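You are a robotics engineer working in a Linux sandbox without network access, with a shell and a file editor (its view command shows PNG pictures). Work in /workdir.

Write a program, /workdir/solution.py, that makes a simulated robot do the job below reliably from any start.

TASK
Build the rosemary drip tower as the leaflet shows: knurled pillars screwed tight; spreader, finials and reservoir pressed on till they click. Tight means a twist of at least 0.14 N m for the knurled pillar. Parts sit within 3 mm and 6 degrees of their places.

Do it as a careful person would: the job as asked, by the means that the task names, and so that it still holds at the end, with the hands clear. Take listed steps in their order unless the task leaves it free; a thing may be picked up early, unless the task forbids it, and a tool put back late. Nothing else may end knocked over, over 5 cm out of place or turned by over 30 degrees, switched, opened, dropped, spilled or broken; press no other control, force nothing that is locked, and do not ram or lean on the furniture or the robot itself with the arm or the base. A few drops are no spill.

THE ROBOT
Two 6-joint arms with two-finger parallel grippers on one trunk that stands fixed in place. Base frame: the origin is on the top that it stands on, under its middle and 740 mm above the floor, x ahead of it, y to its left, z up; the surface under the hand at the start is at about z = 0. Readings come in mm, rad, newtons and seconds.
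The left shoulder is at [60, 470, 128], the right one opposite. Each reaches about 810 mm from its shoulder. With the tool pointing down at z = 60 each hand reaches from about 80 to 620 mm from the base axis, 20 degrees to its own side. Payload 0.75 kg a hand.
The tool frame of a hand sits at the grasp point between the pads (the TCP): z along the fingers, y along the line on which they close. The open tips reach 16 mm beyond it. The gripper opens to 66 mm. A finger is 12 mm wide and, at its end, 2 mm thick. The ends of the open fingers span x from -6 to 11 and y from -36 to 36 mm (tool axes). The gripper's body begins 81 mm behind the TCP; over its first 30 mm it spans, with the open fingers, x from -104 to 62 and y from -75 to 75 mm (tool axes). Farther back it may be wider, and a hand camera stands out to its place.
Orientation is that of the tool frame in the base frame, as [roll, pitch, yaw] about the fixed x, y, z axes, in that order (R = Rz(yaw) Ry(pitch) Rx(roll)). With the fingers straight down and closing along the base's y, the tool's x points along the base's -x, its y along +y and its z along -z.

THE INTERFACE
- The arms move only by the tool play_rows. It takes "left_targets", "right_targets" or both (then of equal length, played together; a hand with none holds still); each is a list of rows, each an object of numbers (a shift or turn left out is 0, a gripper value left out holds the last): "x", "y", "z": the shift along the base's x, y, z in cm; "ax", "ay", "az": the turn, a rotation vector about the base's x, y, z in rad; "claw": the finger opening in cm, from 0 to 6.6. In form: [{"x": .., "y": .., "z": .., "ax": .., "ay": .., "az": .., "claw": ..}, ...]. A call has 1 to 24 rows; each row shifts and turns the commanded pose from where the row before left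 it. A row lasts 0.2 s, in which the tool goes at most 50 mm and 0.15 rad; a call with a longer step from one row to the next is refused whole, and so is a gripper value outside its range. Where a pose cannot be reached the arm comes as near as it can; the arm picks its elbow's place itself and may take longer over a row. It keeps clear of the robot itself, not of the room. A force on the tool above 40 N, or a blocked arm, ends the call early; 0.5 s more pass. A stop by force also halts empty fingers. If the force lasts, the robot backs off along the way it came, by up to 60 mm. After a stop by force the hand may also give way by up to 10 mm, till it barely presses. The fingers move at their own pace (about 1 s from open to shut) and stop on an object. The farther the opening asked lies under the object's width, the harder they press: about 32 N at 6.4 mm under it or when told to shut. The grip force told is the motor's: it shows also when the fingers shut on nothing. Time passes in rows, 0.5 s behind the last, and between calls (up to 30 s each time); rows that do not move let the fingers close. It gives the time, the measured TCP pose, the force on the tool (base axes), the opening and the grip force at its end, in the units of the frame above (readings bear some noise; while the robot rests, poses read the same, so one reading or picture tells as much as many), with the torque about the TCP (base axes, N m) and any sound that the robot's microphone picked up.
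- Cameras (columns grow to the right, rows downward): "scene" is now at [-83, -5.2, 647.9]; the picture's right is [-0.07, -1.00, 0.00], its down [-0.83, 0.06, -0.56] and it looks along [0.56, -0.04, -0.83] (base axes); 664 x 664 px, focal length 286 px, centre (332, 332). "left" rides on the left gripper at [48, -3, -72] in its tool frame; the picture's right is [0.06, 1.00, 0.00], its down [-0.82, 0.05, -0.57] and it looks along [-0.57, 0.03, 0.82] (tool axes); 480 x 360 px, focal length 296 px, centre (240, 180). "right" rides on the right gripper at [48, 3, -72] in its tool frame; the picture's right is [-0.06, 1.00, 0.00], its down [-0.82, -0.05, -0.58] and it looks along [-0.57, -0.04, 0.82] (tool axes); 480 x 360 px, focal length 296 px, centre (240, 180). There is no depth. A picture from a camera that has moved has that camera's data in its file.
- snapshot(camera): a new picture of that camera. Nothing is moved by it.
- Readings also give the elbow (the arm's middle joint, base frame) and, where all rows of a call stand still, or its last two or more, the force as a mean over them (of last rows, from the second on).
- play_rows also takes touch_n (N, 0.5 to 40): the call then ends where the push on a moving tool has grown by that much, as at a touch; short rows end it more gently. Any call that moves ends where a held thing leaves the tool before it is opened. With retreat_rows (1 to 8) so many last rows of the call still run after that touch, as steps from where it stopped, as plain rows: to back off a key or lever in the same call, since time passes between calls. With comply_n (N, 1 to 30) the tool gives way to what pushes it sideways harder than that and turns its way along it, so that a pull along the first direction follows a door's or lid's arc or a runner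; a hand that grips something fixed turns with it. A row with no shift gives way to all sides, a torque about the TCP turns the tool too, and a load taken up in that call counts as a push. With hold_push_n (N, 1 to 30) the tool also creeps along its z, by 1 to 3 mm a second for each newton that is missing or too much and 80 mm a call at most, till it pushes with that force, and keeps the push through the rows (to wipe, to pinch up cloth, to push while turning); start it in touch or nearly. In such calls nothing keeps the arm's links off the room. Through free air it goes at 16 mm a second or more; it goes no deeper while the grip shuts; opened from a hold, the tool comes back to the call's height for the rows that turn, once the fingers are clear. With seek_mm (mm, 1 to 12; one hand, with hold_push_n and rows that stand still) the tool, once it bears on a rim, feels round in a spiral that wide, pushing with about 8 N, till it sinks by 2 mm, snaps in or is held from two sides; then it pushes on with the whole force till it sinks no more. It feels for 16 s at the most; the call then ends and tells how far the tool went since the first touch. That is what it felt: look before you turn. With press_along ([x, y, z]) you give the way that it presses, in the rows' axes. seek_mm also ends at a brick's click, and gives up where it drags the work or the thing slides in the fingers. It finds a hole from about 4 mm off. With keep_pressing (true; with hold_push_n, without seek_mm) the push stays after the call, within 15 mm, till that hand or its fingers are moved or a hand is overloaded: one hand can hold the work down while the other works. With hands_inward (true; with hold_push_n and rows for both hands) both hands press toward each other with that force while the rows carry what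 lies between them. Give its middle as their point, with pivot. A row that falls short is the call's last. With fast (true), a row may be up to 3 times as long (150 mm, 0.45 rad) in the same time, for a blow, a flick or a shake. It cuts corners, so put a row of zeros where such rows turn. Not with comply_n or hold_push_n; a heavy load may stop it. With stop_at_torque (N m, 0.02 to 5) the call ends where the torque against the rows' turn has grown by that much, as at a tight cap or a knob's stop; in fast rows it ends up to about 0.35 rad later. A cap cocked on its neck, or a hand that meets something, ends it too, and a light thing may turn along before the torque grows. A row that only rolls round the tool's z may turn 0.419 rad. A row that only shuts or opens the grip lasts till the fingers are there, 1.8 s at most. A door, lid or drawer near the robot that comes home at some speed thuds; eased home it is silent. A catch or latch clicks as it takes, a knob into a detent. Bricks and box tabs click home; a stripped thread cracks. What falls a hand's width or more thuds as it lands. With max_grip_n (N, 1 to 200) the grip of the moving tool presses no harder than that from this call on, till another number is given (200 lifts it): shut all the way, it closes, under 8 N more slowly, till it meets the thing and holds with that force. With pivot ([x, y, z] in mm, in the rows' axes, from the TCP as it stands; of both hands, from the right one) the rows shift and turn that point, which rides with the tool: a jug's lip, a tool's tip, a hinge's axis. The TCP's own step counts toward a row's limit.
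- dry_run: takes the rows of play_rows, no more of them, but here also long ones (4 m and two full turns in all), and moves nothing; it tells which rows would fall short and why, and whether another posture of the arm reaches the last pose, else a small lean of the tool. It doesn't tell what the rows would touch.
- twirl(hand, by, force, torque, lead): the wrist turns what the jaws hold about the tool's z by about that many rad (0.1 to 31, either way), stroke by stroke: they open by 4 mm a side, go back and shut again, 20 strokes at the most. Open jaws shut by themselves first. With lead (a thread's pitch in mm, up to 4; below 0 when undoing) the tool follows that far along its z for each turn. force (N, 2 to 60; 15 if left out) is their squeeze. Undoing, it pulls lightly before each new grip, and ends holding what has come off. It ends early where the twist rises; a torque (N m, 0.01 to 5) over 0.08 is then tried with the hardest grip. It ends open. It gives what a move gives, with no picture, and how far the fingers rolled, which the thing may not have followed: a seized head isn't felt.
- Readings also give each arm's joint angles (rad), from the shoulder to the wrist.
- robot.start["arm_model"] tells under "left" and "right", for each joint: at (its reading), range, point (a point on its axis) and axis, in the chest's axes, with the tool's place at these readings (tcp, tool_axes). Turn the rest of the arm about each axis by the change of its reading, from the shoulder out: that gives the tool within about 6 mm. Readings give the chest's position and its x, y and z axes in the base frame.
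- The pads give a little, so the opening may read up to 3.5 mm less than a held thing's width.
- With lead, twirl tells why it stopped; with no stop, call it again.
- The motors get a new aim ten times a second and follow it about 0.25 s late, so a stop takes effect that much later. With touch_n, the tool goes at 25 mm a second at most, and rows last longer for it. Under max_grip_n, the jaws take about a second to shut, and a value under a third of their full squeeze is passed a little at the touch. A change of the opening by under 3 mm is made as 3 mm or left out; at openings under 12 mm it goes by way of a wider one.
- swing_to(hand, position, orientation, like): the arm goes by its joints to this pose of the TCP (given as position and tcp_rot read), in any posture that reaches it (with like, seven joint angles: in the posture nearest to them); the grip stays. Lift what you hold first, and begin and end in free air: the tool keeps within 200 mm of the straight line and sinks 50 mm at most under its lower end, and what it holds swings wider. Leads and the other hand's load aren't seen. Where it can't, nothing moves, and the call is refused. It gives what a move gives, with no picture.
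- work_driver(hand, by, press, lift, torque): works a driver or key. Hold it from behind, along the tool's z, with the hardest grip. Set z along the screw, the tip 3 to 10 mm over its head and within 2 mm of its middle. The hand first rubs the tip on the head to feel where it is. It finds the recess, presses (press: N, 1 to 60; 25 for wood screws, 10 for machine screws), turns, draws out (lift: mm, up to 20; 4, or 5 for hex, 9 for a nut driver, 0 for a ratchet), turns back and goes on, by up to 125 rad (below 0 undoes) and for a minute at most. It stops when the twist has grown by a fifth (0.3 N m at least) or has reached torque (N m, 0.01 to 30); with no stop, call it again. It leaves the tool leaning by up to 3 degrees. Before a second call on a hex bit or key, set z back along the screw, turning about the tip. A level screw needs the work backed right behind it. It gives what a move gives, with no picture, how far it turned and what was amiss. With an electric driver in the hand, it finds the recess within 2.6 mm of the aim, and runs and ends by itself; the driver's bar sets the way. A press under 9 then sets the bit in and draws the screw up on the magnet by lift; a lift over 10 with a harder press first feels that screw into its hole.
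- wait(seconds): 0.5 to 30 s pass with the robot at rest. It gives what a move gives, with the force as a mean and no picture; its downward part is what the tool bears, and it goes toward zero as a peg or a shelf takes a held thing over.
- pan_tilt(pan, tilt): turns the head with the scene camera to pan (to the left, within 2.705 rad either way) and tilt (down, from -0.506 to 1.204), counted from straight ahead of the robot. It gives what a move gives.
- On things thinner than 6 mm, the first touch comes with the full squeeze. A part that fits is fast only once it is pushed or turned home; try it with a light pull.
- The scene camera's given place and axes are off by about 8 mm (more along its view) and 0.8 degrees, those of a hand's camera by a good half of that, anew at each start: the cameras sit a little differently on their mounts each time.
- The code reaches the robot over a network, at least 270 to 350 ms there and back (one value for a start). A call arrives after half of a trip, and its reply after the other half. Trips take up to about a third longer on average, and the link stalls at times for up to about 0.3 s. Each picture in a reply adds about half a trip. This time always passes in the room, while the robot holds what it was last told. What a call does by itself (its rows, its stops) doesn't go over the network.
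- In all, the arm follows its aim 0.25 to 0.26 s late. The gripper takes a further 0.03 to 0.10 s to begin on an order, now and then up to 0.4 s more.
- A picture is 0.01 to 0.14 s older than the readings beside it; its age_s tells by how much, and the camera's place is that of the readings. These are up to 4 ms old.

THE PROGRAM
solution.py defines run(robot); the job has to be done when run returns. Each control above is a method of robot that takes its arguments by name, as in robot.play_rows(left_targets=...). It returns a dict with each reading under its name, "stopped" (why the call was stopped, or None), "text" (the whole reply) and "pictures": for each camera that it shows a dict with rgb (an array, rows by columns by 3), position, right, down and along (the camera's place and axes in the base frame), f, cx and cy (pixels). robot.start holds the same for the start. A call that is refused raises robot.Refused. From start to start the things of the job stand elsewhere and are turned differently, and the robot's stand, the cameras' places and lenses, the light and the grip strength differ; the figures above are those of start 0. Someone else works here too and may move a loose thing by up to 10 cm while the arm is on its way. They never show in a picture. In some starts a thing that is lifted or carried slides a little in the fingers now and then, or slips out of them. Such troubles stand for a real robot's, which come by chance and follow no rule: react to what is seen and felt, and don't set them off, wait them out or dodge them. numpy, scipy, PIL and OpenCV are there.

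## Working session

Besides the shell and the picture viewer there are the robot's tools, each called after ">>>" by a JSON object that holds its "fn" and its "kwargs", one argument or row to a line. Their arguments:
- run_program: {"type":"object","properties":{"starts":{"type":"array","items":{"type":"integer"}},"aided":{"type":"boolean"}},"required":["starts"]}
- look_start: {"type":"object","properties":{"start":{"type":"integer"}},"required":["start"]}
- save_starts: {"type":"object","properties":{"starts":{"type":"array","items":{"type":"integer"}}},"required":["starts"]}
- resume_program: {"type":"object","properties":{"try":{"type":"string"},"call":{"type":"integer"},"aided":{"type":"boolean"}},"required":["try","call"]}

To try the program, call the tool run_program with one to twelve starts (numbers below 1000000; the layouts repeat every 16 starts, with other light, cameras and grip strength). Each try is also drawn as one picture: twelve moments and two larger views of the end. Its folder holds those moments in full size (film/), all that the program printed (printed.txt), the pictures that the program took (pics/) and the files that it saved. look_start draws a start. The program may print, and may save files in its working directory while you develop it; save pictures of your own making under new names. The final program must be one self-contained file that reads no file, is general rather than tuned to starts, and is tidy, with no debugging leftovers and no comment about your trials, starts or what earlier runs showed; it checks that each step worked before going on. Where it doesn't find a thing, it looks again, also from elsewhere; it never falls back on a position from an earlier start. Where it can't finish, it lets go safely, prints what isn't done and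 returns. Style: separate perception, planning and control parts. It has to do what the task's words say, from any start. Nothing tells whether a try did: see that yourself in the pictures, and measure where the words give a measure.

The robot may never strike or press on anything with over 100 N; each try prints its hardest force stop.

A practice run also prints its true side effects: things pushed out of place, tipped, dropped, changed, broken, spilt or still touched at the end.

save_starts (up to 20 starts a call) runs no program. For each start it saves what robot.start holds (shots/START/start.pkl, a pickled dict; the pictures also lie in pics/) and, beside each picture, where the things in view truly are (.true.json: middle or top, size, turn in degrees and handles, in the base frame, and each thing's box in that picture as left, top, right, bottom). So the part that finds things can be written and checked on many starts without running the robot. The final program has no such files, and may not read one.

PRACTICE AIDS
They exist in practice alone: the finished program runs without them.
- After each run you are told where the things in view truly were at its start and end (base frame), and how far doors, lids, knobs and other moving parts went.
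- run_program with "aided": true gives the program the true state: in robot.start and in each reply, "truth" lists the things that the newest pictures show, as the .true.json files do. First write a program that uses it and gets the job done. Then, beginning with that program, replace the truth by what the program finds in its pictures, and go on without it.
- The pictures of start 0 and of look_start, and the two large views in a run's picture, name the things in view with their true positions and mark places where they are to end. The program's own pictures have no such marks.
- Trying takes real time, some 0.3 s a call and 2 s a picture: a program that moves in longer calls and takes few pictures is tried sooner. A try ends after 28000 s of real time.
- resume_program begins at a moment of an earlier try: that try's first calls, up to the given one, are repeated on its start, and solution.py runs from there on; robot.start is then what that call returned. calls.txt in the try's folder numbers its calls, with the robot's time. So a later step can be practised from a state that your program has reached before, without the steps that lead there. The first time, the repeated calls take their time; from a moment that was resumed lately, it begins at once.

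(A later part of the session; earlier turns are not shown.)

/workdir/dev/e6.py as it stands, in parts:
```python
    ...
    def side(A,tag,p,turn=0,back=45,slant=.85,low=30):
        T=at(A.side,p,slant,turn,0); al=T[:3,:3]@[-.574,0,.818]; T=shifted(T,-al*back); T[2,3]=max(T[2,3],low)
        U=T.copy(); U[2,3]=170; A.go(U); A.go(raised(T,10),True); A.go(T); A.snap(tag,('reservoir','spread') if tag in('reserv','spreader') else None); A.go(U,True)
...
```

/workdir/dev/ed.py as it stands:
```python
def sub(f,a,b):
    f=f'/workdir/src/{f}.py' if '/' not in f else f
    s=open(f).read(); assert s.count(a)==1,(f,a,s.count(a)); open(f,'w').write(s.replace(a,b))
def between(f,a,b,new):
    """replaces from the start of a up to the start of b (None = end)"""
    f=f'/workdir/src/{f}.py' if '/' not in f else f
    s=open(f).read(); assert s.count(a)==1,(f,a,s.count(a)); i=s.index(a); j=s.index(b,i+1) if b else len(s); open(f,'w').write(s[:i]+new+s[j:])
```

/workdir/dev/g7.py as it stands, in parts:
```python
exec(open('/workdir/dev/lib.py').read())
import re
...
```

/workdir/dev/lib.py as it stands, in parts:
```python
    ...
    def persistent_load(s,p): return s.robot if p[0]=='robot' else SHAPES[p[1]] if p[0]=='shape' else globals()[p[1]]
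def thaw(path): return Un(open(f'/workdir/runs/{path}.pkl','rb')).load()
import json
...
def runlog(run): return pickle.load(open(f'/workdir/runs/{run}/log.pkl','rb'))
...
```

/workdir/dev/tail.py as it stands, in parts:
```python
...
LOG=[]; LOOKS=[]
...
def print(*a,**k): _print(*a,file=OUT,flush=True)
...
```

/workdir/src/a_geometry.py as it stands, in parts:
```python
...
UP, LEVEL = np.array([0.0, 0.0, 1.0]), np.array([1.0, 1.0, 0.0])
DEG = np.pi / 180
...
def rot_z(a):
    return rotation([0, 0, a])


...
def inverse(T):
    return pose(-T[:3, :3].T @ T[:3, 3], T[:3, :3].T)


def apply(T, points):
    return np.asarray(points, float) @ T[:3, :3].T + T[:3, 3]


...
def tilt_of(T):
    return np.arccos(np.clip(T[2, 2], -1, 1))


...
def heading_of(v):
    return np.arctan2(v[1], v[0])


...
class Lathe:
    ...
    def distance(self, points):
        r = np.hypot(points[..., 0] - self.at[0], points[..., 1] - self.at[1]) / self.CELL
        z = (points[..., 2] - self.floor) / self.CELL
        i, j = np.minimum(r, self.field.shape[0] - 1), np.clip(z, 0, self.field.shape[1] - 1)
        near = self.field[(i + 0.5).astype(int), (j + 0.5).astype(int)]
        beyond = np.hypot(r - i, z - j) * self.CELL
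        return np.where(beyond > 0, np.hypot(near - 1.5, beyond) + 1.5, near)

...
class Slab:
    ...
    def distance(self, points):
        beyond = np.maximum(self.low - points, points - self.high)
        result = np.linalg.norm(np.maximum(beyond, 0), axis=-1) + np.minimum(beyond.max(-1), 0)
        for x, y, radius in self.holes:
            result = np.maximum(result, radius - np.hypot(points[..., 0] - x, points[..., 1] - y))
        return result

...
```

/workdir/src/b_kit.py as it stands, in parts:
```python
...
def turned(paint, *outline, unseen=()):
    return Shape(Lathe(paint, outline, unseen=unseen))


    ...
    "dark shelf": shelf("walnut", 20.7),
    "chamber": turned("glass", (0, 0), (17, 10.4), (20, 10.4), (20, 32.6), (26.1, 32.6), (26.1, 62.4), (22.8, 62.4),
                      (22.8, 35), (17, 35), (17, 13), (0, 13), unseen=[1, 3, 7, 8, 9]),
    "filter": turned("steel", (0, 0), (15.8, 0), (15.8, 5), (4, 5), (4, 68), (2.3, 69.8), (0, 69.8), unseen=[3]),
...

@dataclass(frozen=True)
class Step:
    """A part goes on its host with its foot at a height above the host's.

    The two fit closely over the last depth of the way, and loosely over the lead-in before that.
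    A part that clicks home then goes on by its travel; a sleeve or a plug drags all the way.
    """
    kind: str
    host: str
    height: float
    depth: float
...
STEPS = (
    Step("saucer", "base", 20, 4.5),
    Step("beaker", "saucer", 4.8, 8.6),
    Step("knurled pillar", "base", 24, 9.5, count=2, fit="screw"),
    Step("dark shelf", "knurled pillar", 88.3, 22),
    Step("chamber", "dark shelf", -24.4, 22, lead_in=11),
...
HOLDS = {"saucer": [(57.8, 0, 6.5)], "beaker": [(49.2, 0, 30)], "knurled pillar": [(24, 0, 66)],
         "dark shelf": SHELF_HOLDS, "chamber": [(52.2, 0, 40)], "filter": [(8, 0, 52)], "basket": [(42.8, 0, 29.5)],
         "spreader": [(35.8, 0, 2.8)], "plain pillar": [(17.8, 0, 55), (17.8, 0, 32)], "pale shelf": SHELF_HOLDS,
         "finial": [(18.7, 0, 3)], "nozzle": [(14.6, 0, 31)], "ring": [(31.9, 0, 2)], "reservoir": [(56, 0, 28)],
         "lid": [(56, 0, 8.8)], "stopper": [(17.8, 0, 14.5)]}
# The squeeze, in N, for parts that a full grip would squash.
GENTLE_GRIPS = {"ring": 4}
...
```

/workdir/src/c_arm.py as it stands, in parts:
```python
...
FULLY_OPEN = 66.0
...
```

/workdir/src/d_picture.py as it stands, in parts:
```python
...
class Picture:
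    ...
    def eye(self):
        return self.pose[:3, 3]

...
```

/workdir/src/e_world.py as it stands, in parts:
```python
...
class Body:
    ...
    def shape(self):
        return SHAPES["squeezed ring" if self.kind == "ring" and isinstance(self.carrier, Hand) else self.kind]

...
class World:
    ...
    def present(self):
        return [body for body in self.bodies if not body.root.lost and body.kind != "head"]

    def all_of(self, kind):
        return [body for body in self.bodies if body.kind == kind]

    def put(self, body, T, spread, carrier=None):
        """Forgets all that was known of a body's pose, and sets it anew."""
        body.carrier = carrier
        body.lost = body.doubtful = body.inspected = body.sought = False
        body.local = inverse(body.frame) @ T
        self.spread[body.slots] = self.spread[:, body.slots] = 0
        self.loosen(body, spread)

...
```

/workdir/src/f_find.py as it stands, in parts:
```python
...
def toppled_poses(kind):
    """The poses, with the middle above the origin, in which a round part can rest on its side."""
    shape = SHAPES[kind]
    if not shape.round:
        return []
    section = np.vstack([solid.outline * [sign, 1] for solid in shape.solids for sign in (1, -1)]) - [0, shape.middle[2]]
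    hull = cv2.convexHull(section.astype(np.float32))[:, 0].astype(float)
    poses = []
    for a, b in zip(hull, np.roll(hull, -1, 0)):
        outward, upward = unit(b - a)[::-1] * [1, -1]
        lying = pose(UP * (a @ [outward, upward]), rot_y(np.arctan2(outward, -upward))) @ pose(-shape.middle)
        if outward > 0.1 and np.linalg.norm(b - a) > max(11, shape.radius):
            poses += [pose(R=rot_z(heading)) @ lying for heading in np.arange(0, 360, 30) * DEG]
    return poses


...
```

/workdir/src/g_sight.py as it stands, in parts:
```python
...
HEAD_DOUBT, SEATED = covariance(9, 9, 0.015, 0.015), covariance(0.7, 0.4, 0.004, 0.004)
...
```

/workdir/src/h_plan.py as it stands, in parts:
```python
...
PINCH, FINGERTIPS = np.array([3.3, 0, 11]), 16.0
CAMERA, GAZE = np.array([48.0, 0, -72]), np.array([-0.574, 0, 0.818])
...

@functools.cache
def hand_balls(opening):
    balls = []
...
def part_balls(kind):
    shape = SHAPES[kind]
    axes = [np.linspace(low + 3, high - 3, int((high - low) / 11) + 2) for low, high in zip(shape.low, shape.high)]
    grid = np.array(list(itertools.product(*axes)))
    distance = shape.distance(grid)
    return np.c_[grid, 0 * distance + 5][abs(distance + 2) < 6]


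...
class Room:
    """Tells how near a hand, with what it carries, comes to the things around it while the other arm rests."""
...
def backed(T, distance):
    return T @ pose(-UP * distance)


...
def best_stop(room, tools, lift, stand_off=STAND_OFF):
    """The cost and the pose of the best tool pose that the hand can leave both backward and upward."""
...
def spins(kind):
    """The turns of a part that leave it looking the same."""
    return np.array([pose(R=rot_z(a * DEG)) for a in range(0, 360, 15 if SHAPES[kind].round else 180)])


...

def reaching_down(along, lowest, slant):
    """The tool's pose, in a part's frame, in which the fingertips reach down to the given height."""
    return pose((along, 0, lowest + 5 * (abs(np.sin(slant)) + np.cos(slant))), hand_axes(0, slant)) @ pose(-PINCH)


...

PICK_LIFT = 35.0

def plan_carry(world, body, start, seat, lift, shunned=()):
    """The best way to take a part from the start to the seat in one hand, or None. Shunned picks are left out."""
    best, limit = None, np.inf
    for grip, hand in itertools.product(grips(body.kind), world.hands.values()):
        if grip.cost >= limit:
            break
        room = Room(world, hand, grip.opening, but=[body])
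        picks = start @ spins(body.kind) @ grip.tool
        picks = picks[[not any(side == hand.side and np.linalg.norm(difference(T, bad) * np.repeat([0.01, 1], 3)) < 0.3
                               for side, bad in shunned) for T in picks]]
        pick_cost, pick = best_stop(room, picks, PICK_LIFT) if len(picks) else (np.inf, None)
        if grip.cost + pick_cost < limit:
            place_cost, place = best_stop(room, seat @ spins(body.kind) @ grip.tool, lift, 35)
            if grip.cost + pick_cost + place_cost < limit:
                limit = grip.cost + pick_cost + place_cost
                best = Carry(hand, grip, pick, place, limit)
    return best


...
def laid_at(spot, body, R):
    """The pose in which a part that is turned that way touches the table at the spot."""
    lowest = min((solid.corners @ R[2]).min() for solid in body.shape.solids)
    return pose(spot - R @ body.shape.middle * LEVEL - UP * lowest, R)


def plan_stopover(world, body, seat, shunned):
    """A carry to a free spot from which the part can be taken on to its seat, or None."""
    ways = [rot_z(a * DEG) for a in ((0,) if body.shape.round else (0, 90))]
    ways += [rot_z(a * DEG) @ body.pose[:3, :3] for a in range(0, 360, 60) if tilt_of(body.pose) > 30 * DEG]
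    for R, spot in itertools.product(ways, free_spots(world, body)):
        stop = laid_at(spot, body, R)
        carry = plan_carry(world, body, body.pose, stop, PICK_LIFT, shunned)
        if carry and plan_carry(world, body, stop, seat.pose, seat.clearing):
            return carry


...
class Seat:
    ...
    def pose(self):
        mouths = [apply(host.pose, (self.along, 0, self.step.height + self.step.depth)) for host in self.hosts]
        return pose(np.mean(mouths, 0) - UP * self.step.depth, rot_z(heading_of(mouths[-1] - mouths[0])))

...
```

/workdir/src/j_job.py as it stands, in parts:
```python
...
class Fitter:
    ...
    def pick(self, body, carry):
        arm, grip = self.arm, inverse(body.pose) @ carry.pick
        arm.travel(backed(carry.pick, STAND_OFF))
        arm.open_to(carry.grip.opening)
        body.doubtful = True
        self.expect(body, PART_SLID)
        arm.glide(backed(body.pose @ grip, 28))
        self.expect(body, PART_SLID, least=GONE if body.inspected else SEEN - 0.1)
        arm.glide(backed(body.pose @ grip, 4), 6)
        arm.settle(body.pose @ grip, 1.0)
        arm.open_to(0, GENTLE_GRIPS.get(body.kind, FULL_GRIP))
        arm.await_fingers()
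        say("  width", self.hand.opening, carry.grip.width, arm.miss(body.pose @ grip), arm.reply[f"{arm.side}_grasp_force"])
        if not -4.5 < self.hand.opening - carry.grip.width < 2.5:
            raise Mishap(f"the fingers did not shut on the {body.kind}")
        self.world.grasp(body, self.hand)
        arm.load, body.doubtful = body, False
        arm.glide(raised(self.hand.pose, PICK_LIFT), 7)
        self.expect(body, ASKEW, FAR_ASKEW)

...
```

View /tmp/m.jpg

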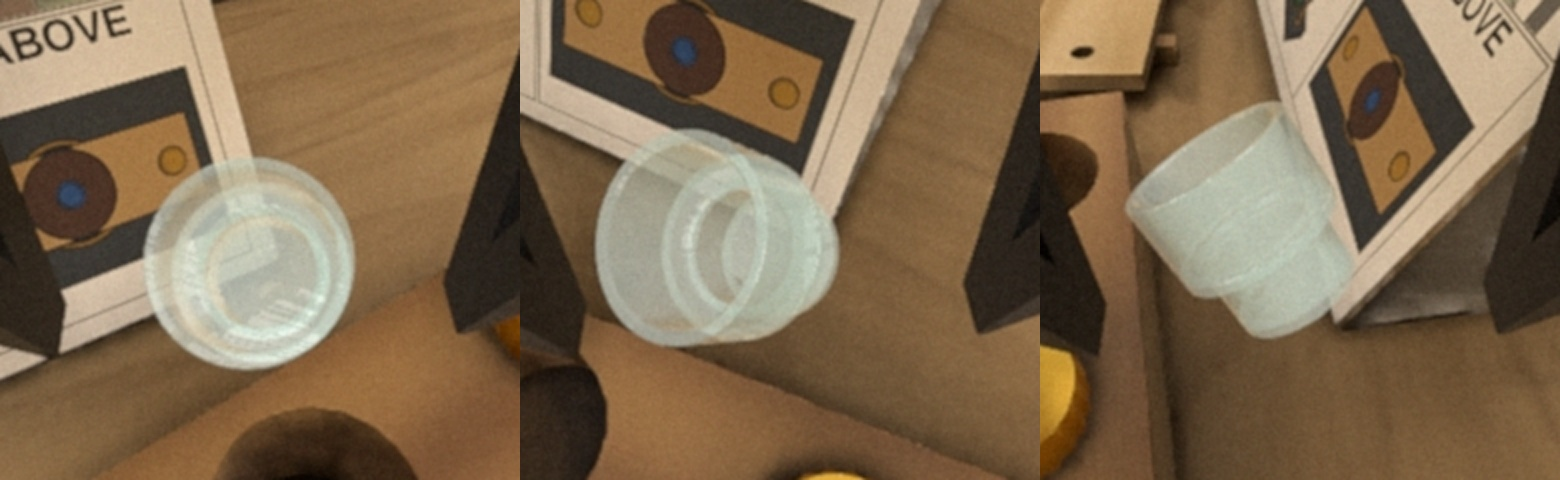

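```bash
cd /workdir; sed -n 95,200p src/a_geometry.py; cat src/c_arm.py; grep -n -A14 "^== filter" runs/029_start42/out.txt | cut -c1-200; ls runs/029_start42
```

```text
    """The step that nudges B to A."""
    return np.r_[A[:3, 3] - B[:3, 3], rotation_vector(A[:3, :3] @ B[:3, :3].T)]


def tilt_of(T):
    return np.arccos(np.clip(T[2, 2], -1, 1))


def upright(T):
    return pose(T[:3, 3], turn_between(T[:3, 2], UP) @ T[:3, :3])


def heading_of(v):
    return np.arctan2(v[1], v[0])


def flat_distance(a, b):
    return np.hypot(a[0] - b[0], a[1] - b[1])


class Lathe:
    """A solid of revolution about an upright axis.

    Its outline is a closed list of (radius, height) that runs outward along the bottom first.
    """

    CELL = 0.25

    def __init__(self, paint, outline, at=(0, 0), unseen=()):
        self.paint = paint
        self.at = np.array([*at, 0.0])
        self.outline = np.array(outline, float)
        along = unit(np.roll(self.outline, -1, 0) - self.outline)
        self.normals = np.c_[along[:, 1], -along[:, 0]]
        self.rims = [i for i, (r, _) in enumerate(outline) if r > 0 and i not in unseen]
        radius, heights = self.outline[:, 0].max(), self.outline[:, 1]
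        self.low = self.at + [-radius, -radius, heights.min()]
        self.high = self.at + [radius, radius, heights.max()]
        self.floor = heights.min() - 2
        self.corners = self.at + [(r * np.cos(a), r * np.sin(a), z) for r, z in outline for a in np.arange(16) * np.pi / 8]

    def field(self):
        """The signed distance from the outline on a grid of radius and height."""
        grid = np.meshgrid(np.arange(0, self.high[0] - self.at[0] + 2, self.CELL),
                           np.arange(self.floor, self.high[2] + 2, self.CELL), indexing="ij")
        cells = np.stack(grid, -1) + 1e-4
        nearest, inside = np.full(grid[0].shape, np.inf), np.zeros(grid[0].shape, bool)
        for a, b in zip(self.outline, np.roll(self.outline, -1, 0)):
            if a[0] or b[0]:
                share = np.clip((cells - a) @ (b - a) / ((b - a) @ (b - a)), 0, 1)
                nearest = np.minimum(nearest, np.linalg.norm(cells - a - share[..., None] * (b - a), axis=-1))
            if a[1] != b[1]:
                share = (cells[..., 1] - a[1]) / (b[1] - a[1])
                inside ^= (share > 0) & (share < 1) & (a[0] + share * (b[0] - a[0]) > cells[..., 0])
        return np.where(inside, -nearest, nearest)

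    def distance(self, points):
        r = np.hypot(points[..., 0] - self.at[0], points[..., 1] - self.at[1]) / self.CELL
        z = (points[..., 2] - self.floor) / self.CELL
        i, j = np.minimum(r, self.field.shape[0] - 1), np.clip(z, 0, self.field.shape[1] - 1)
        near = self.field[(i + 0.5).astype(int), (j + 0.5).astype(int)]
        beyond = np.hypot(r - i, z - j) * self.CELL
        return np.where(beyond > 0, np.hypot(near - 1.5, beyond) + 1.5, near)

    def edges(self, eye, spacing):
        """Rows of point, tangent and outward normal (zero on a crease) of the edges that face the eye."""
        eye = eye - self.at
        found = []
        for i in self.rims:
            r, z = self.outline[i]
            angles = np.linspace(0, 2 * np.pi, max(12, int(2 * np.pi * r / spacing)), endpoint=False)
            radial = np.c_[np.cos(angles), np.sin(angles), 0 * angles]
            points = radial * r + UP * z
            faces = [radial * n[0] + UP * n[1] for n in self.normals[[i - 1, i]]]
            found.append(edge_rows(points, cross(UP, radial), *faces, eye))
        for a, b, n in zip(self.outline, np.roll(self.outline, -1, 0), self.normals):
            if n[0] < 0.2:
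                continue
            cosine = (n[0] * a[0] + n[1] * (a[1] - eye[2])) / (n[0] * np.hypot(*eye[:2]) + 1e-9)
            if abs(cosine) > 0.95:
                continue
            count = int(np.linalg.norm(b - a) / spacing * np.hypot(*unit(eye)[:2])) + 1
            line = a + np.outer((np.arange(count) + 0.5) / count, b - a)
            for angle in heading_of(eye) + np.arccos(cosine) * np.array([-1, 1]):
                plane = np.array([[np.cos(angle), np.sin(angle), 0], UP])
                found.append(np.c_[line @ plane, np.tile(np.r_[unit(b - a) @ plane, n @ plane], (count, 1))])
        found = np.vstack(found)
        found[:, :3] += self.at
        return found


class Slab:
    """A box with round holes (x, y, radius) through it."""

    def __init__(self, paint, low, high, holes=()):
        self.paint, self.holes = paint, holes
        self.low, self.high = np.array(low, float), np.array(high, float)
        self.corners = np.array(list(itertools.product(*zip(self.low, self.high))))

    def distance(self, points):
        beyond = np.maximum(self.low - points, points - self.high)
        result = np.linalg.norm(np.maximum(beyond, 0), axis=-1) + np.minimum(beyond.max(-1), 0)
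        for x, y, radius in self.holes:
            result = np.maximum(result, radius - np.hypot(points[..., 0] - x, points[..., 1] - y))
        return result
# ======================================================================================
# The arms' kinematics
# ======================================================================================

SIDES = ("left", "right")
SHOULDER = {"left": np.array([60.0, 470, 128]), "right": np.array([60.0, -470, 128])}
INWARD = {"left": -1, "right": 1}
UPPER_ARM, FOREARM, HAND = np.array([59.55, 0, 300]), 300.0, 199.7
JOINT_AXES = (2, 1, 1, 2, 1, 2)
JOINT_LOW = np.array([-2.9, -1.6, 0.45, -2.8, 0.25, -2.95])
JOINT_HIGH = np.array([2.9, 1.15, 2.85, 2.8, 2.12, 2.95])
FINGERS_DOWN = np.diag([-1.0, 1, -1])
FULLY_OPEN = 66.0


def link_frames(side, q):
    """The frames after the six joints, for one posture or an array of them."""
    q = np.asarray(q)
    frames = np.tile(np.eye(4), q.shape + (1, 1))
    for joint, offset in ((0, SHOULDER[side]), (2, UPPER_ARM), (3, UP * FOREARM), (5, UP * HAND)):
        frames[..., joint, :3, 3] = offset
    for joint, axis in enumerate(JOINT_AXES):
        a, b, T = (axis + 1) % 3, (axis + 2) % 3, frames[..., joint, :, :]
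        T[..., a, a] = T[..., b, b] = np.cos(q[..., joint])
        T[..., b, a] = np.sin(q[..., joint])
        T[..., a, b] = -T[..., b, a]
        if joint:
            T[:] = frames[..., joint - 1, :, :] @ T
    return frames


def forward(side, q):
    return link_frames(side, q)[..., -1, :, :]


def jacobian(frames, point):
    """How a point on the hand shifts and turns with each joint."""
    axes = frames[range(6), :3, JOINT_AXES]
    return np.c_[cross(axes, point - frames[:, :3, 3]), axes].T


def joints_for(side, T):
    """The joint angles, elbow up, that bring the tool to each pose or as near as the arm's length allows."""
    x, y, z = np.moveaxis(T[..., :3, 3] - T[..., :3, 2] * HAND - SHOULDER[side], -1, 0)
    upper, kink = np.linalg.norm(UPPER_ARM), np.arctan2(UPPER_ARM[0], UPPER_ARM[2])
    bend = np.arccos(np.clip((x * x + y * y + z * z - upper ** 2 - FOREARM ** 2) / (2 * upper * FOREARM), -1, 1))
    lean = np.arctan2(np.hypot(x, y), z) - kink - np.arctan2(FOREARM * np.sin(bend), upper + FOREARM * np.cos(bend))
    q = np.stack([np.arctan2(y, x), lean, bend + kink, 0 * x, 0 * x, 0 * x], -1)
    M = np.swapaxes(forward(side, q)[..., :3, :3], -1, -2) @ T[..., :3, :3]
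    q[..., 3] = np.arctan2(M[..., 1, 2], M[..., 0, 2])
    q[..., 4] = np.arccos(np.clip(M[..., 2, 2], -1, 1))
    q[..., 5] = np.arctan2(M[..., 2, 1], -M[..., 2, 0])
    return q


def read_pose(reply, side):
    roll, pitch, yaw = reply[f"{side}_tcp_rot"]
    return pose(reply[f"{side}_position"], rot_z(yaw) @ rot_y(pitch) @ rot_x(roll))


def leeway(q):
    """How far each joint is from its nearer limit."""
    return np.minimum(q - JOINT_LOW, JOINT_HIGH - q)


def bearing(side, point):
    return heading_of(point - SHOULDER[side])


def hand_axes(heading, slant=0.0):
    """Fingers down and the camera looking toward the heading, then the fingers slanted that way."""
    return rot_z(heading) @ rot_y(-slant) @ FINGERS_DOWN


154:== filter 0 call 578 cpu 38
155-    look 580 0.63/0.62 err [0. 0. 0.] tilt 0/0 z 0.0 dar82 knu67 cha64 knu68 bea71 sau62
156-filter right 12 cost 3.5 True
157-    look 583 0.66/0.97 err [-1.3 -1.5  0.6] tilt 0/0 z 0.0 
158-    look 585 0.65/1.00 err [-1.3 -1.5  0.6] tilt 0/0 z 0.0 
159-  width 6.8 8 [-0.3 -0.8 -0.8] 32.3
160-    look 592 0.73/0.86 err [-1.3 -0.6  0.8] tilt 1/1 z 33.0 
161-Trying DROP ('filter', 0)
162-Trying again: left.
163-   inspect filter [ 154.1 -370.4    9.7] [ 153.5 -371.7   11.2] 100 0.79 [ 153.9 -371.4    9.9] 100 0.79
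164-Trying again: no filter can be reached.
165-   inspect filter [ 153.8 -371.5    9.8] [ 153.5 -371.8   11.4] 100 0.78 [ 154.3 -371.     8.9] 101 0.77
166-Trying again: no filter can be reached.
167-   inspect filter [ 153.9 -371.4    9.9] [ 153.9 -371.5   10. ] 100 0.80 [ 154.  -371.4    9.8] 100 0.80
168-Trying again: no filter can be reached.
calls.txt
ck135.pkl
ck207.pkl
ck306.pkl
ck428.pkl
ck472.pkl
ck578.pkl
ck60.pkl
film
film.png
log.pkl
out.txt
pics
printed.txt
solution.py
```

```bash
cd /workdir; cat > /tmp/e.py <<'E'
from ed import *
sub('b_kit','''turned("glass", (0, 0), (17, 10.4), (20, 10.4), (20, 32.6), (26.1, 32.6), (26.1, 62.4), (22.8, 62.4),
                      (22.8, 35), (17, 35), (17, 13), (0, 13), unseen=[1, 3, 7, 8, 9]),''','''turned("glass", (0, 0), (5.7, 0), (17, 10.4), (20, 10.4), (20, 32.6), (26.1, 32.6), (26.1, 62.4),
                      (22.8, 62.4), (22.8, 35), (17, 35), (17, 13), (0, 13), unseen=[1, 2, 4, 8, 9, 10]),''')
sub('f_find','max(11, shape.radius):','max(11, shape.radius / 2):')
sub('f_find','can rest on its side.','can rest when it has toppled.')
E
cat dev/ed.py; cd dev; PYTHONPATH=. python3 /tmp/e.py; cd ..
grep -c "left the tool" runs/02[4-7]_start*/out.txt runs/025*/printed.txt | tr '\n' ' '
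cat > dev/p2.py <<'E'
# coverage of plans for parts lying at random places near their carry
exec(open('/workdir/dev/lib.py').read())
say=lambda *a:None
rng=np.random.default_rng(int(sys.argv[1])); import collections
cks=[f[len('/workdir/runs/'):-4] for f in glob.glob('/workdir/runs/02[67]_start*/ck*.pkl')]; rng.shuffle(cks)
res=collections.defaultdict(list)
for ck in cks[:int(sys.argv[2])]:
    job=thaw(ck); W=job.world
    step,number=[(s,n) for s in STEPS for n in range(s.count) if len(job.tower.get(s.kind,[]))<=n][0]
    if len(sys.argv)>3 and step.kind not in sys.argv[3:]: continue
    seat=job.seat(step,number); body=[b for b in W.all_of(step.kind) if not b.carrier][0]; home=body.pose[:3,3]*LEVEL
    for _ in range(200):
        spot=home+(seat.pose[:3,3]*LEVEL-home)*rng.random()+rng.normal(0,45,3)*LEVEL
        tp=toppled_poses(step.kind); R=rot_z(rng.random()*6.28)@(tp[rng.integers(len(tp))][:3,:3] if tp else np.eye(3))
        T=laid_at(spot,body,R); pts=apply(T,part_balls(step.kind)[:,:3])
        if min(o.shape.distance(apply(inverse(o.pose),pts)).min() for o in W.present() if o is not body)>3: break
    W.put(body,T,SEATED); t=time.time()
    r='d' if plan_carry(W,body,T,seat.pose,seat.clearing) else 's' if plan_stopover(W,body,seat,[]) else 'X'
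    res[step.kind].append(r)
    if r=='X':
        near=sorted((round(float(o.shape.distance(apply(inverse(o.pose),pts)).min())),o.kind) for o in W.present() if o is not body)[:2]
        print(ck,step.kind,spot[:2].round(),round(tilt_of(T)/DEG),near,round(time.time()-t),flush=True)
for k,v in res.items(): print(k,''.join(sorted(v)))
E
(timeout 550 python3 dev/p2.py 1 100 > /tmp/o1 &  timeout 550 python3 dev/p2.py 2 100 > /tmp/o2; wait); cat /tmp/o1 /tmp/o2
```

```text
def sub(f,a,b):
    f=f'/workdir/src/{f}.py' if '/' not in f else f
    s=open(f).read(); assert s.count(a)==1,(f,a,s.count(a)); open(f,'w').write(s.replace(a,b))
def between(f,a,b,new):
    """replaces from the start of a up to the start of b (None = end)"""
    f=f'/workdir/src/{f}.py' if '/' not in f else f
    s=open(f).read(); assert s.count(a)==1,(f,a,s.count(a)); i=s.index(a); j=s.index(b,i+1) if b else len(s); open(f,'w').write(s[:i]+new+s[j:])
runs/024_start1/out.txt:2 runs/024_start3/out.txt:0 runs/024_start5/out.txt:0 runs/024_start6/out.txt:0 runs/026_start28/out.txt:0 runs/026_start29/out.txt:0 runs/026_start30/out.txt:0 runs/026_start31/out.txt:0 runs/026_start32/out.txt:0 runs/026_start34/out.txt:0 runs/027_start33/out.txt:0 runs/027_start35/out.txt:0 runs/027_start36/out.txt:0 runs/027_start37/out.txt:0 runs/027_start38/out.txt:0 runs/027_start39/out.txt:0 runs/025_start24/printed.txt:0 runs/025_start25/printed.txt:0 runs/025_start26/printed.txt:0 runs/025_start27/printed.txt:0 026_start30/ck427 filter [276. -87.] 101 [(26, 'base'), (52, 'rack')] 10
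026_start30/ck704 pale shelf [251. -52.] 0 [(6, 'base'), (18, 'rails')] 2
026_start31/ck340 dark shelf [320.  -7.] 0 [(-4, 'base'), (-4, 'rails')] 1
026_start34/ck854 pale shelf [385. -16.] 0 [(6, 'leaflet'), (13, 'board')] 2
026_start31/ck822 finial [169. 106.] 90 [(31, 'base'), (66, 'board')] 9
027_start39/ck152 knurled pillar [447. 290.] 110 [(3, 'ring'), (13, 'board')] 7
027_start39/ck461 filter [ 482. -299.] 101 [(43, 'rack'), (65, 'stopper')] 6
027_start38/ck539 basket [507. 215.] 90 [(10, 'finial'), (12, 'leaflet')] 1
027_start37/ck335 dark shelf [263. -46.] 0 [(3, 'base'), (5, 'rails')] 2
027_start39/ck750 pale shelf [337. 156.] 0 [(-5, 'rails'), (-3, 'board')] 1
027_start37/ck747 pale shelf [159. -92.] 0 [(-4, 'base'), (15, 'knurled pillar')] 2
027_start38/ck780 pale shelf [168.   0.] 0 [(4, 'base'), (49, 'knurled pillar')] 3
026_start30/ck351 dark shelf [388.  40.] 0 [(3, 'leaflet'), (6, 'rails')] 1
026_start34/ck1018 nozzle [ 320. -312.] 119 [(38, 'rack'), (79, 'reservoir')] 4
027_start36/ck150 knurled pillar [451. 236.] 110 [(3, 'plain pillar'), (4, 'board')] 2
026_start32/ck361 dark shelf [ 395. -117.] 0 [(14, 'pale shelf'), (16, 'base')] 2
026_start29/ck450 basket [518. 213.] 90 [(34, 'board'), (89, 'leaflet')] 1
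027_start33/ck776 finial [215. -77.] 90 [(16, 'base'), (59, 'knurled pillar')] 6
027_start36/ck447 filter [ 324. -164.] 101 [(50, 'base'), (68, 'rack')] 3
026_start28/ck789 finial [224. 141.] 90 [(12, 'board'), (95, 'base')] 9
027_start33/ck433 filter [ 212. -280.] 101 [(61, 'reservoir'), (107, 'arm stand')] 4
026_start34/ck327 dark shelf [ 226. -100.] 0 [(-4, 'base'), (-3, 'rails')] 2
027_start38/ck493 filter [160. -91.] 101 [(9, 'spreader'), (41, 'base')] 6
026_start31/ck496 basket [360.  95.] 90 [(6, 'board'), (7, 'rails')] 10
026_start30/ck741 finial [ 46. 139.] 90 [(78, 'reservoir'), (81, 'pole')] 8
027_start36/ck351 dark shelf [354. -90.] 0 [(6, 'base'), (6, 'rails')] 1
027_start39/ck513 basket [172. 197.] 90 [(4, 'board'), (24, 'base')] 9
027_start33/ck340 dark shelf [421.   8.] 0 [(-5, 'rails'), (-4, 'base')] 1
026_start32/ck465 filter [ 271. -159.] 101 [(17, 'base'), (33, 'knurled pillar')] 9
026_start28/ck129 knurled pillar [228.  54.] 110 [(8, 'base'), (12, 'board')] 5
026_start29/ck222 knurled pillar [474. 185.] 110 [(6, 'board'), (49, 'leaflet')] 1
026_start31/ck756 finial [113.   2.] 90 [(47, 'pole'), (81, 'base')] 9
026_start34/ck909 finial [ 302. -117.] 90 [(11, 'rails'), (25, 'base')] 13
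026_start32/ck760 finial [190. 100.] 90 [(34, 'base'), (56, 'ring')] 11
026_start28/ck377 dark shelf [323. -19.] 0 [(-4, 'base'), (-4, 'rails')] 2
026_start32/ck135 knurled pillar [521. 271.] 110 [(14, 'board'), (37, 'knurled pillar')] 5
027_start36/ck252 knurled pillar [377. 156.] 110 [(10, 'board'), (19, 'dark shelf')] 9
026_start30/ck1010 stopper [ 240. -188.] 90 [(16, 'base'), (64, 'knurled pillar')] 9
027_start37/ck796 finial [100. -81.] 90 [(14, 'base'), (51, 'saucer')] 9
ring ddddd
spreader dddd
beaker ddddddds
filter XXXXXX
pale shelf XXXXX
dark shelf XXXXXXXX
knurled pillar XXXXXXddddddd
finial XXXXXXXXddd
basket XXXXddddd
nozzle Xdddd
reservoir ddd
plain pillar dddddd
lid dddd
saucer ddd
chamber dddddd
stopper Xddd
027_start36/ck1128 stopper [345.  20.] 90 [(8, 'base'), (16, 'rails')] 7
027_start38/ck824 finial [437. 104.] 90 [(10, 'board'), (35, 'rails')] 3
027_start38/ck142 knurled pillar [ 326. -108.] 110 [(3, 'base'), (12, 'dark shelf')] 6
026_start32/ck716 pale shelf [301. -68.] 0 [(-4, 'base'), (8, 'rails')] 2
026_start30/ck704 pale shelf [253. -10.] 0 [(8, 'base'), (13, 'rails')] 2
027_start35/ck832 finial [128.  15.] 90 [(32, 'base'), (64, 'pole')] 8
027_start38/ck493 filter [ 191. -187.] 101 [(91, 'base'), (93, 'spreader')] 7
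027_start38/ck942 nozzle [417. -88.] 119 [(6, 'rack'), (28, 'rails')] 4
027_start37/ck930 nozzle [ 288. -136.] 119 [(17, 'rails'), (31, 'base')] 7
026_start28/ck276 knurled pillar [316. -87.] 90 [(4, 'rails'), (8, 'dark shelf')] 8
026_start28/ck667 plain pillar [75. 23.] 90 [(15, 'base'), (16, 'pole')] 16
026_start34/ck1191 stopper [ 363. -317.] 90 [(5, 'rack'), (103, 'leaflet')] 7
027_start39/ck349 dark shelf [285. -47.] 0 [(-4, 'base'), (12, 'reservoir')] 2
027_start39/ck750 pale shelf [470.  52.] 0 [(-4, 'rails'), (-1, 'leaflet')] 2
026_start30/ck258 knurled pillar [459. 257.] 90 [(14, 'board'), (16, 'leaflet')] 8
027_start35/ck442 filter [  29. -122.] 101 [(63, 'pole'), (111, 'base')] 8
026_start29/ck752 finial [221.  14.] 90 [(19, 'base'), (25, 'board')] 10
027_start37/ck670 plain pillar [269. -16.] 105 [(4, 'base'), (8, 'rails')] 18
026_start31/ck250 knurled pillar [480. 197.] 110 [(9, 'board'), (29, 'plain pillar')] 3
026_start28/ck484 filter [ 139. -216.] 101 [(104, 'reservoir'), (122, 'base')] 6
026_start29/ck860 nozzle [ 305. -226.] 119 [(4, 'base'), (26, 'knurled pillar')] 2
027_start36/ck447 filter [ 367. -250.] 101 [(12, 'rack'), (42, 'stopper')] 2
027_start39/ck461 filter [343. -82.] 101 [(26, 'rack'), (32, 'pale shelf')] 4
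026_start34/ck1018 nozzle [ 292. -255.] 119 [(49, 'rails'), (58, 'base')] 4
026_start34/ck909 finial [290. -78.] 90 [(4, 'rails'), (12, 'base')] 5
026_start31/ck153 knurled pillar [441. 207.] 110 [(3, 'board'), (33, 'leaflet')] 2
027_start33/ck247 knurled pillar [368. 131.] 110 [(14, 'ring'), (19, 'board')] 2
027_start35/ck342 dark shelf [329. -31.] 0 [(-4, 'base'), (-4, 'rails')] 1
027_start33/ck433 filter [ 204. -208.] 101 [(92, 'base'), (98, 'spreader')] 4
plain pillar XXdddddddddddss
stopper XXddd
beaker dddddddd
reservoir dd
finial XXXXdddd
knurled pillar XXXXXXddddddd
lid dddddd
basket ddddd
spreader ddddd
saucer ddddd
pale shelf XXX
ring dddddd
filter XXXXXX
nozzle XXXXddd
chamber dddd
dark shelf XX
```

```bash
cd /workdir
cat > /tmp/q.py <<'E'
exec(open('/workdir/dev/lib.py').read())
import re
for f in sorted(glob.glob('/workdir/runs/*/out.txt')):
    run=f.split('/')[-2]; txt=open(f).read().splitlines(); kind=None
    for i,l in enumerate(txt):
        if l.startswith('=='): kind=l[3:].split(' call')[0]
        if l.startswith('   !') and 'left the tool' in l and not any('DROP' in x for x in txt[i-2:i]):
            n=int(l.split()[1]); side='left' if '(left' in l else 'right'
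            try: LOG={x[0]:x for x in runlog(run)[0]}
            except Exception as e: print(run,kind,l[:80]); continue
            m=n-1
            while m in LOG and LOG[m][3].get(side+'_grasp_force',99)>2: m-=1
            m+=1
            while side+'_position' not in LOG[m][3]: m+=1
            print(run,kind,n,l[l.index('row'):][:7],'t',round(LOG[n][3]['clock']-LOG[m][3]['clock'],1),'moved',(np.array(LOG[n][3][side+'_position'])-LOG[m][3][side+'_position']).round(),'w',LOG[m][3][side+'_width'],LOG[n][3][side+'_width'],'thud' in l)
            runlog.cache_clear()
print(len(glob.glob('/workdir/runs/*/out.txt')))
E
python3 /tmp/q.py; cat src/i_control.py
```

```text
022_start1 knurled pillar 1 312 row 4 ( t 6.2 moved [  7.  -3. 112.] w 24.0 0.0 False
022_start4 dark shelf 0 386 row 6 ( t 3.9 moved [-0.  1. 34.] w 55.0 0.0 False
024_start1 plain pillar 1 1336 row 4 ( t 6.4 moved [  3.   0. 102.] w 16.7 0.0 False
029_start40 pale shelf 0 964 row 6 ( t 3.6 moved [ 2.  2. 35.] w 54.8 0.0 False
029_start41 dark shelf 0 415 row 6 ( t 3.6 moved [-0. -1. 29.] w 55.0 0.0 False
029_start41 pale shelf 0 1143 row 6 ( t 6.5 moved [-40. -44. 176.] w 55.0 0.0 True
029_start43 chamber 0 519 row 8 ( t 6.4 moved [-72. 133. 114.] w 50.6 0.0 True
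41
# ======================================================================================
# Control: moving soft arms with friction in their joints
# ======================================================================================

# How stiff each joint is, in N mm / rad.
STIFFNESS = np.array([43, 265, 240, 15, 45, 10]) * 1000.0
ROW_NAMES, ROW_UNITS = ("x", "y", "z", "ax", "ay", "az"), np.repeat([0.1, 1], 3)
FULL_GRIP, LIGHT_PUSH, FIRM_PUSH = 200, 3.5, 14


def sag(q):
    """How far each joint's aim has to lie from a posture for the arm to bear its own weight there."""
    hand = np.sin(q[1] + q[2] + q[4] * np.cos(q[3]))
    forearm = np.sin(q[1] + q[2])
    elbow = 9 * forearm + 3 * hand
    return -np.array([0, 15.5 * np.sin(q[1] + 0.2) + elbow, elbow, 0, 4.3 * hand, 0]) / 1000


def band(q):
    """How far each joint's aim can lead before friction lets the joint follow."""
    return np.array([3.2, 3.9, 7.5, 2.8, 3.7, 2.8]) / 1000 + np.eye(6)[1] * 0.6 * abs(sag(q))


def ahead(q, move):
    """The aim that makes the joints end a move at the posture q."""
    return q + np.clip(2 * move, -0.8 * band(q), 0.8 * band(q))


@contextlib.contextmanager
def expecting_stop(cause):
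    try:
        yield
    except Mishap as stop:
        if cause not in str(stop):
            raise


class Arm:
    """Moves one hand. Its lead is how far the joints' aims lie ahead of their readings, apart from the sag."""

    def __init__(self, robot, world, hand):
        self.robot, self.world, self.hand, self.side = robot, world, hand, hand.side
        self.lead, self.load, self.clicks = np.zeros(6), None, 0
        self.note(robot.start)

    def note(self, reply):
        self.reply = reply
        self.clicks += any(sound in str(reply.get("heard")) for sound in ("click", "snap"))
        for side, hand in self.world.hands.items():
            self.world.move_hand(hand, joints_for(side, read_pose(reply, side)))
            hand.opening = reply[f"{side}_width"]

    def play(self, aims, **options):
        """Takes the joints' aims through the given postures, a row for each."""
        poses = forward(self.side, [q + sag(q) for q in (self.hand.q + self.lead, *aims)])
        rows = [dict(zip(ROW_NAMES, difference(b, a) * ROW_UNITS)) for a, b in zip(poses, poses[1:])]
        for first in range(0, len(rows), 24):
            self.send(rows[first:first + 24], aims[:first + 24][-1], **options)

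    def send(self, rows, aim, **options):
        try:
            self.note(self.robot.play_rows(**{f"{self.side}_targets": rows}, **options))
        except self.robot.Refused as refusal:
            raise Mishap(str(refusal)) from refusal
        trouble = self.reply["stopped"] or next((why for name, why in self.reply.items() if "out of reach" in name), None)
        self.lead = np.zeros(6) if trouble else aim - self.hand.q
        if trouble:
            raise Mishap(trouble)

    def open_to(self, opening, squeeze=FULL_GRIP):
        self.send([{"claw": opening / 10}], self.hand.q + self.lead, max_grip_n=squeeze)

    def await_fingers(self):
        for _ in range(8):
            before = self.hand.opening
            self.send([{}], self.hand.q + self.lead)
            if abs(self.hand.opening - before) < 0.4:
                break

    @property
    def release_opening(self):
        return min(self.hand.opening + 18, FULLY_OPEN)

    def let_go(self):
        """Stops pushing, opens the fingers and draws them back."""
        if self.load:
            self.world.hand_over(self.load, None)
        self.load = None
        self.ease_off()
        self.open_to(self.release_opening)
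        self.glide(backed(self.hand.pose, 35), 8)

    def follow(self, postures):
        """Goes through free air, where a joint that has moved must lead by about its band."""
        before = [self.hand.q, *postures]
        self.play([ahead(q, q - last) for q, last in zip(postures, before)])
        moved, limit = self.hand.q - before[-2], band(self.hand.q)
        self.lead += 0.4 * (abs(moved) > 0.003) * (np.sign(moved) * 0.9 * limit - self.lead)
        self.lead += 0.5 * (np.clip(self.lead, -limit, limit) - self.lead)

    def travel(self, T):
        """Goes to a pose by a planned route, easing in and out of each leg."""
        room = Room(self.world, self.hand, self.hand.opening, self.load)
        corners = [self.hand.q, *plan_route(room, self.hand.q, self.hand.readings_for(T))]
        postures = []
        for a, b in zip(corners, corners[1:]):
            for count in itertools.count(2):
                leg = a + np.outer(np.cumsum([0, 0.5, *[1] * (count - 2), 0.5]) / (count - 1), b - a)
                poses = forward(self.side, leg)
                steps = np.array([difference(*pair) for pair in zip(poses, poses[1:])]).reshape(-1, 2, 3)
                if np.all(np.linalg.norm(steps, axis=2) < [34, 0.115]):
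                    break
            postures.extend(leg[1:])
        self.follow(postures)

    def glide(self, T, stride=15):
        """Goes to a pose in a straight line."""
        step = difference(T, self.hand.pose)
        count = int(max(np.linalg.norm(step[:3]) / stride, np.linalg.norm(step[3:]) / 0.08)) + 1
        self.follow([self.posture_for(nudged(self.hand.pose, step * (k + 1) / count)) for k in range(count)])

    def posture_for(self, T):
        """The shoulder sticks the most, so where it would move but little, the other joints stand in for it."""
        q = self.hand.readings_for(T)
        lag, others = q[1] - self.hand.q[1], [0, 2, 3, 4, 5]
        if abs(lag) < 0.006:
            moves = jacobian(self.hand.frames_at(q), apply(T, self.tip)) * np.repeat([[1], [20]], 3, 0)
            q[others] += np.linalg.lstsq(moves[:, others], moves[:, 1] * lag, rcond=None)[0]
            q[1] -= lag
        return q

    @property
    def tip(self):
        """The held part's foot, or else the point between the pads, in the tool frame."""
        return self.load.local[:3, 3] if self.load else PINCH

    def miss(self, goal):
        return apply(self.hand.pose, self.tip) - apply(goal, self.tip)

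    def height_above(self, goal):
        return self.miss(goal)[2]

    def settle(self, goal, aside=0.6, height=1.0):
        """Steps to the goal again and again till the hand rests about that near to it."""
        for allowance in np.linspace(1, 1.8, 10):
            x, y, z = self.miss(goal)
            turn = np.linalg.norm(difference(goal, self.hand.pose)[3:])
            if max(np.hypot(x, y) / aside, abs(z) / height, turn / 0.012) < allowance:
                break
            self.glide(goal, 8)
            if self.height_above(goal) > 2 and self.reply[f"{self.side}_wrist_force"][2] > 19:
                raise Mishap("something is in the hand's way")

    def lower(self, goal, firm_below=0.0):
        """Feeds straight down to the goal, or till something bears the hand; gives its miss when it last sank.

        It leans on what resists only lightly, but below the given height ever more firmly.
        """
        miss = lowest = self.miss(goal)
        force, steer, stalls = 0.0, np.zeros(3), 0
        trace = []  # dev
        while lowest[2] > 0:
            firm = 1.5 < lowest[2] < firm_below
            if stalls >= 4 and (force >= FIRM_PUSH or not firm):
                break
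            q, give = self.posture_for(shifted(goal, steer + UP * max(miss[2] - 2, -1))), self.give(force)
            self.play([ahead(q, q + give * (force > 0) - self.hand.q) + give])
            sunk, miss = miss[2] - self.height_above(goal), self.miss(goal)
            force += (1.8 - sunk) * (1.1 if force > LIGHT_PUSH else 0.45)
            force = np.clip(force, -LIGHT_PUSH, FIRM_PUSH if firm else LIGHT_PUSH)
            steer = 0.75 * steer - 0.5 * miss * LEVEL * (force > LIGHT_PUSH)
            trace.append("%.1f,%.1f,%.1f/%.0f" % (*miss, force))  # dev
            lowest, stalls = (miss, 0) if miss[2] < lowest[2] - 0.6 else (lowest, stalls + (force > 0))
        say("      lower", *trace)
        return lowest

    def give(self, force):
        """How far the joints give under a downward push of the pads."""
        return jacobian(self.hand.frames_at(self.hand.q), apply(self.hand.pose, PINCH))[2] * -force / STIFFNESS

    def bear(self, goal, force):
        """Pushes straight down with a force, on the upright line through the goal."""
        here, give = self.hand.readings_for(raised(goal, self.height_above(goal))), self.give(force)
        first, last = self.hand.q + self.lead, ahead(here, give) + give
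        self.play(np.linspace(first, last, 3 + int(abs(last - first).max() / 0.02))[1:])

    def push(self, line, forces):
        """Bears down with one force after the other. The work sways toward the shoulder, so it steers against that."""
        aim = shifted(line, 1.6 * unit((line[:3, 3] - SHOULDER[self.side]) * LEVEL))
        for force in forces:
            self.bear(aim, force)
            aim = shifted(aim, -0.7 * self.miss(line) * LEVEL)
            yield force

    def roll(self, angle, **options):
        """Turns the last joint alone."""
        aim = self.hand.q + self.lead
        self.play(np.linspace(aim, aim + np.eye(6)[5] * angle, int(abs(angle) / 0.14) + 2)[1:], **options)

    def twist(self, angle, torque):
        """Rolls the hand, and tells whether the torque stopped it."""
        with expecting_stop("torque"):
            self.roll(angle, stop_at_torque=torque)
            return False
        return True

    def ease_off(self):
        """Ends a push. The joints' friction then turns about, which may read as too much force."""
        with expecting_stop("force"):
            self.bear(self.hand.pose, 0)
```

```bash
cd /workdir; cat > /tmp/e.py <<'E'
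from ed import *
sub('b_kit','''# The squeeze, in N,''','''# More holds, which serve to move a part that has toppled.
SIDE_HOLDS = {"knurled pillar": [(13.6, 0, 38)], "filter": [(8, 0, 37), (8, 0, 19)], "basket": [(42.8, 0, 13)],
              "plain pillar": [(17.8, 0, 12)], "nozzle": [(34.6, 0, 17.5)], "chamber": [(40, 0, 16)]}
# The squeeze, in N,''')
between('h_plan','''@dataclass
class Grip:''','def reaching_down','''@dataclass
class Grip:
    """The tool's pose in the frame of the part that it holds, and how wide the fingers open around it."""
    tool: np.ndarray
    width: float
    opening: float
    cost: float


''')
between('h_plan','''@functools.cache
def grips(kind)''','''@dataclass
class Carry''','''def grip_of(hold, degrees, spare=18, back=0.0):
    width, along, lowest = hold
    tool = backed(reaching_down(along, lowest, degrees * DEG), back)
    foot = apply(inverse(tool), (along, 0, 0)) - CAMERA
    unseen = np.clip(12 - np.arctan2(-foot[0], foot[2]) / DEG, 0, 15) / 5
    cost = ((degrees - 8) / 26) ** 2 + (along / 27) ** 2 + unseen + 18 - spare + 2 * back
    return Grip(tool, width, min(width + spare, FULLY_OPEN), cost)


@functools.cache
def grips(kind, toppled):
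    """The ways to hold a part, the handiest first: upright, near its middle, with its foot in the camera's view."""
    found = [grip_of(hold, degrees) for hold in HOLDS[kind] for degrees in (-75, -50, -30, -15, 0, 12, 24, 33, 41, 48, 55, 75)]
    if toppled:
        found += [grip_of(hold, sign * degrees, *reserve) for hold in HOLDS[kind] + SIDE_HOLDS.get(kind, [])
                  for degrees in (45, 55, 65, 80, 100, 120) for sign in (1, -1) for reserve in ((16, 0), (11, 2))]
    return sorted(found, key=lambda grip: grip.cost)


''')
sub('h_plan','5 * (abs(np.sin(slant)) + np.cos(slant))','5 * (abs(np.sin(slant)) + abs(np.cos(slant)))')
sub('h_plan','itertools.product(grips(body.kind), world','itertools.product(grips(body.kind, tilt_of(start) > TOPPLED), world')
sub('h_plan','PICK_LIFT = 35.0','PICK_LIFT, TOPPLED = 35.0, 30 * DEG')
sub('h_plan','if tilt_of(body.pose) > 30 * DEG]','if tilt_of(body.pose) > TOPPLED]')
sub('/workdir/dev/p2.py','*rng.random()+rng.normal(0,45,3)','*rng.random()**2+rng.normal(0,40,3)')
sub('/workdir/dev/p2.py','''print(ck,step.kind,spot[:2].round(),round(tilt_of(T)/DEG),near,round(time.time()-t),flush=True)''','''t=time.time()-t; ok=[(h.side[0],round(np.arctan2(g.tool[0,2],-g.tool[2,2])/DEG),round(apply(g.tool,PINCH)[2])) for g in grips(step.kind,bool(tp)) for h in W.hands.values() if best_stop(Room(W,h,g.opening,but=[body]),T@spins(step.kind)@g.tool,PICK_LIFT)[0]<np.inf]
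        print(ck,step.kind,spot[:2].round(),round(tilt_of(T)/DEG),round(heading_of(T[:3,2])/DEG),near,round(t),len(ok),ok[:3],flush=True)''')
E
cd dev; PYTHONPATH=. python3 /tmp/e.py; cd ..; grep -n "grips(" src/*.py
K="filter finial nozzle stopper basket chamber beaker reservoir"
(timeout 570 python3 dev/p2.py 1 80 $K "knurled pillar" "plain pillar" > /tmp/o1 &  timeout 570 python3 dev/p2.py 2 80 $K "knurled pillar" "plain pillar" > /tmp/o2; wait); cat /tmp/o1 /tmp/o2
```

```text
src/h_plan.py:181:def grips(kind, toppled):
src/h_plan.py:206:    for grip, hand in itertools.product(grips(body.kind, tilt_of(start) > TOPPLED), world.hands.values()):
beaker dddddd
filter ddddss
knurled pillar ddddddddds
finial ddddddsss
basket dddddddd
nozzle ddss
reservoir ddd
plain pillar ddddd
chamber ddddd
stopper d
026_start30/ck741 finial [137.  47.] 90 -169 [(16, 'reservoir'), (20, 'base')] 32 0 []
027_start35/ck1078 stopper [ 297. -319.] 90 64 [(4, 'rack'), (163, 'arm stand')] 17 0 []
plain pillar dddddddddddddds
stopper Xdddd
beaker ddddddd
reservoir d
finial Xdddddd
knurled pillar dddddddddd
basket ddd
filter dddd
nozzle ddddd
chamber ddd
```

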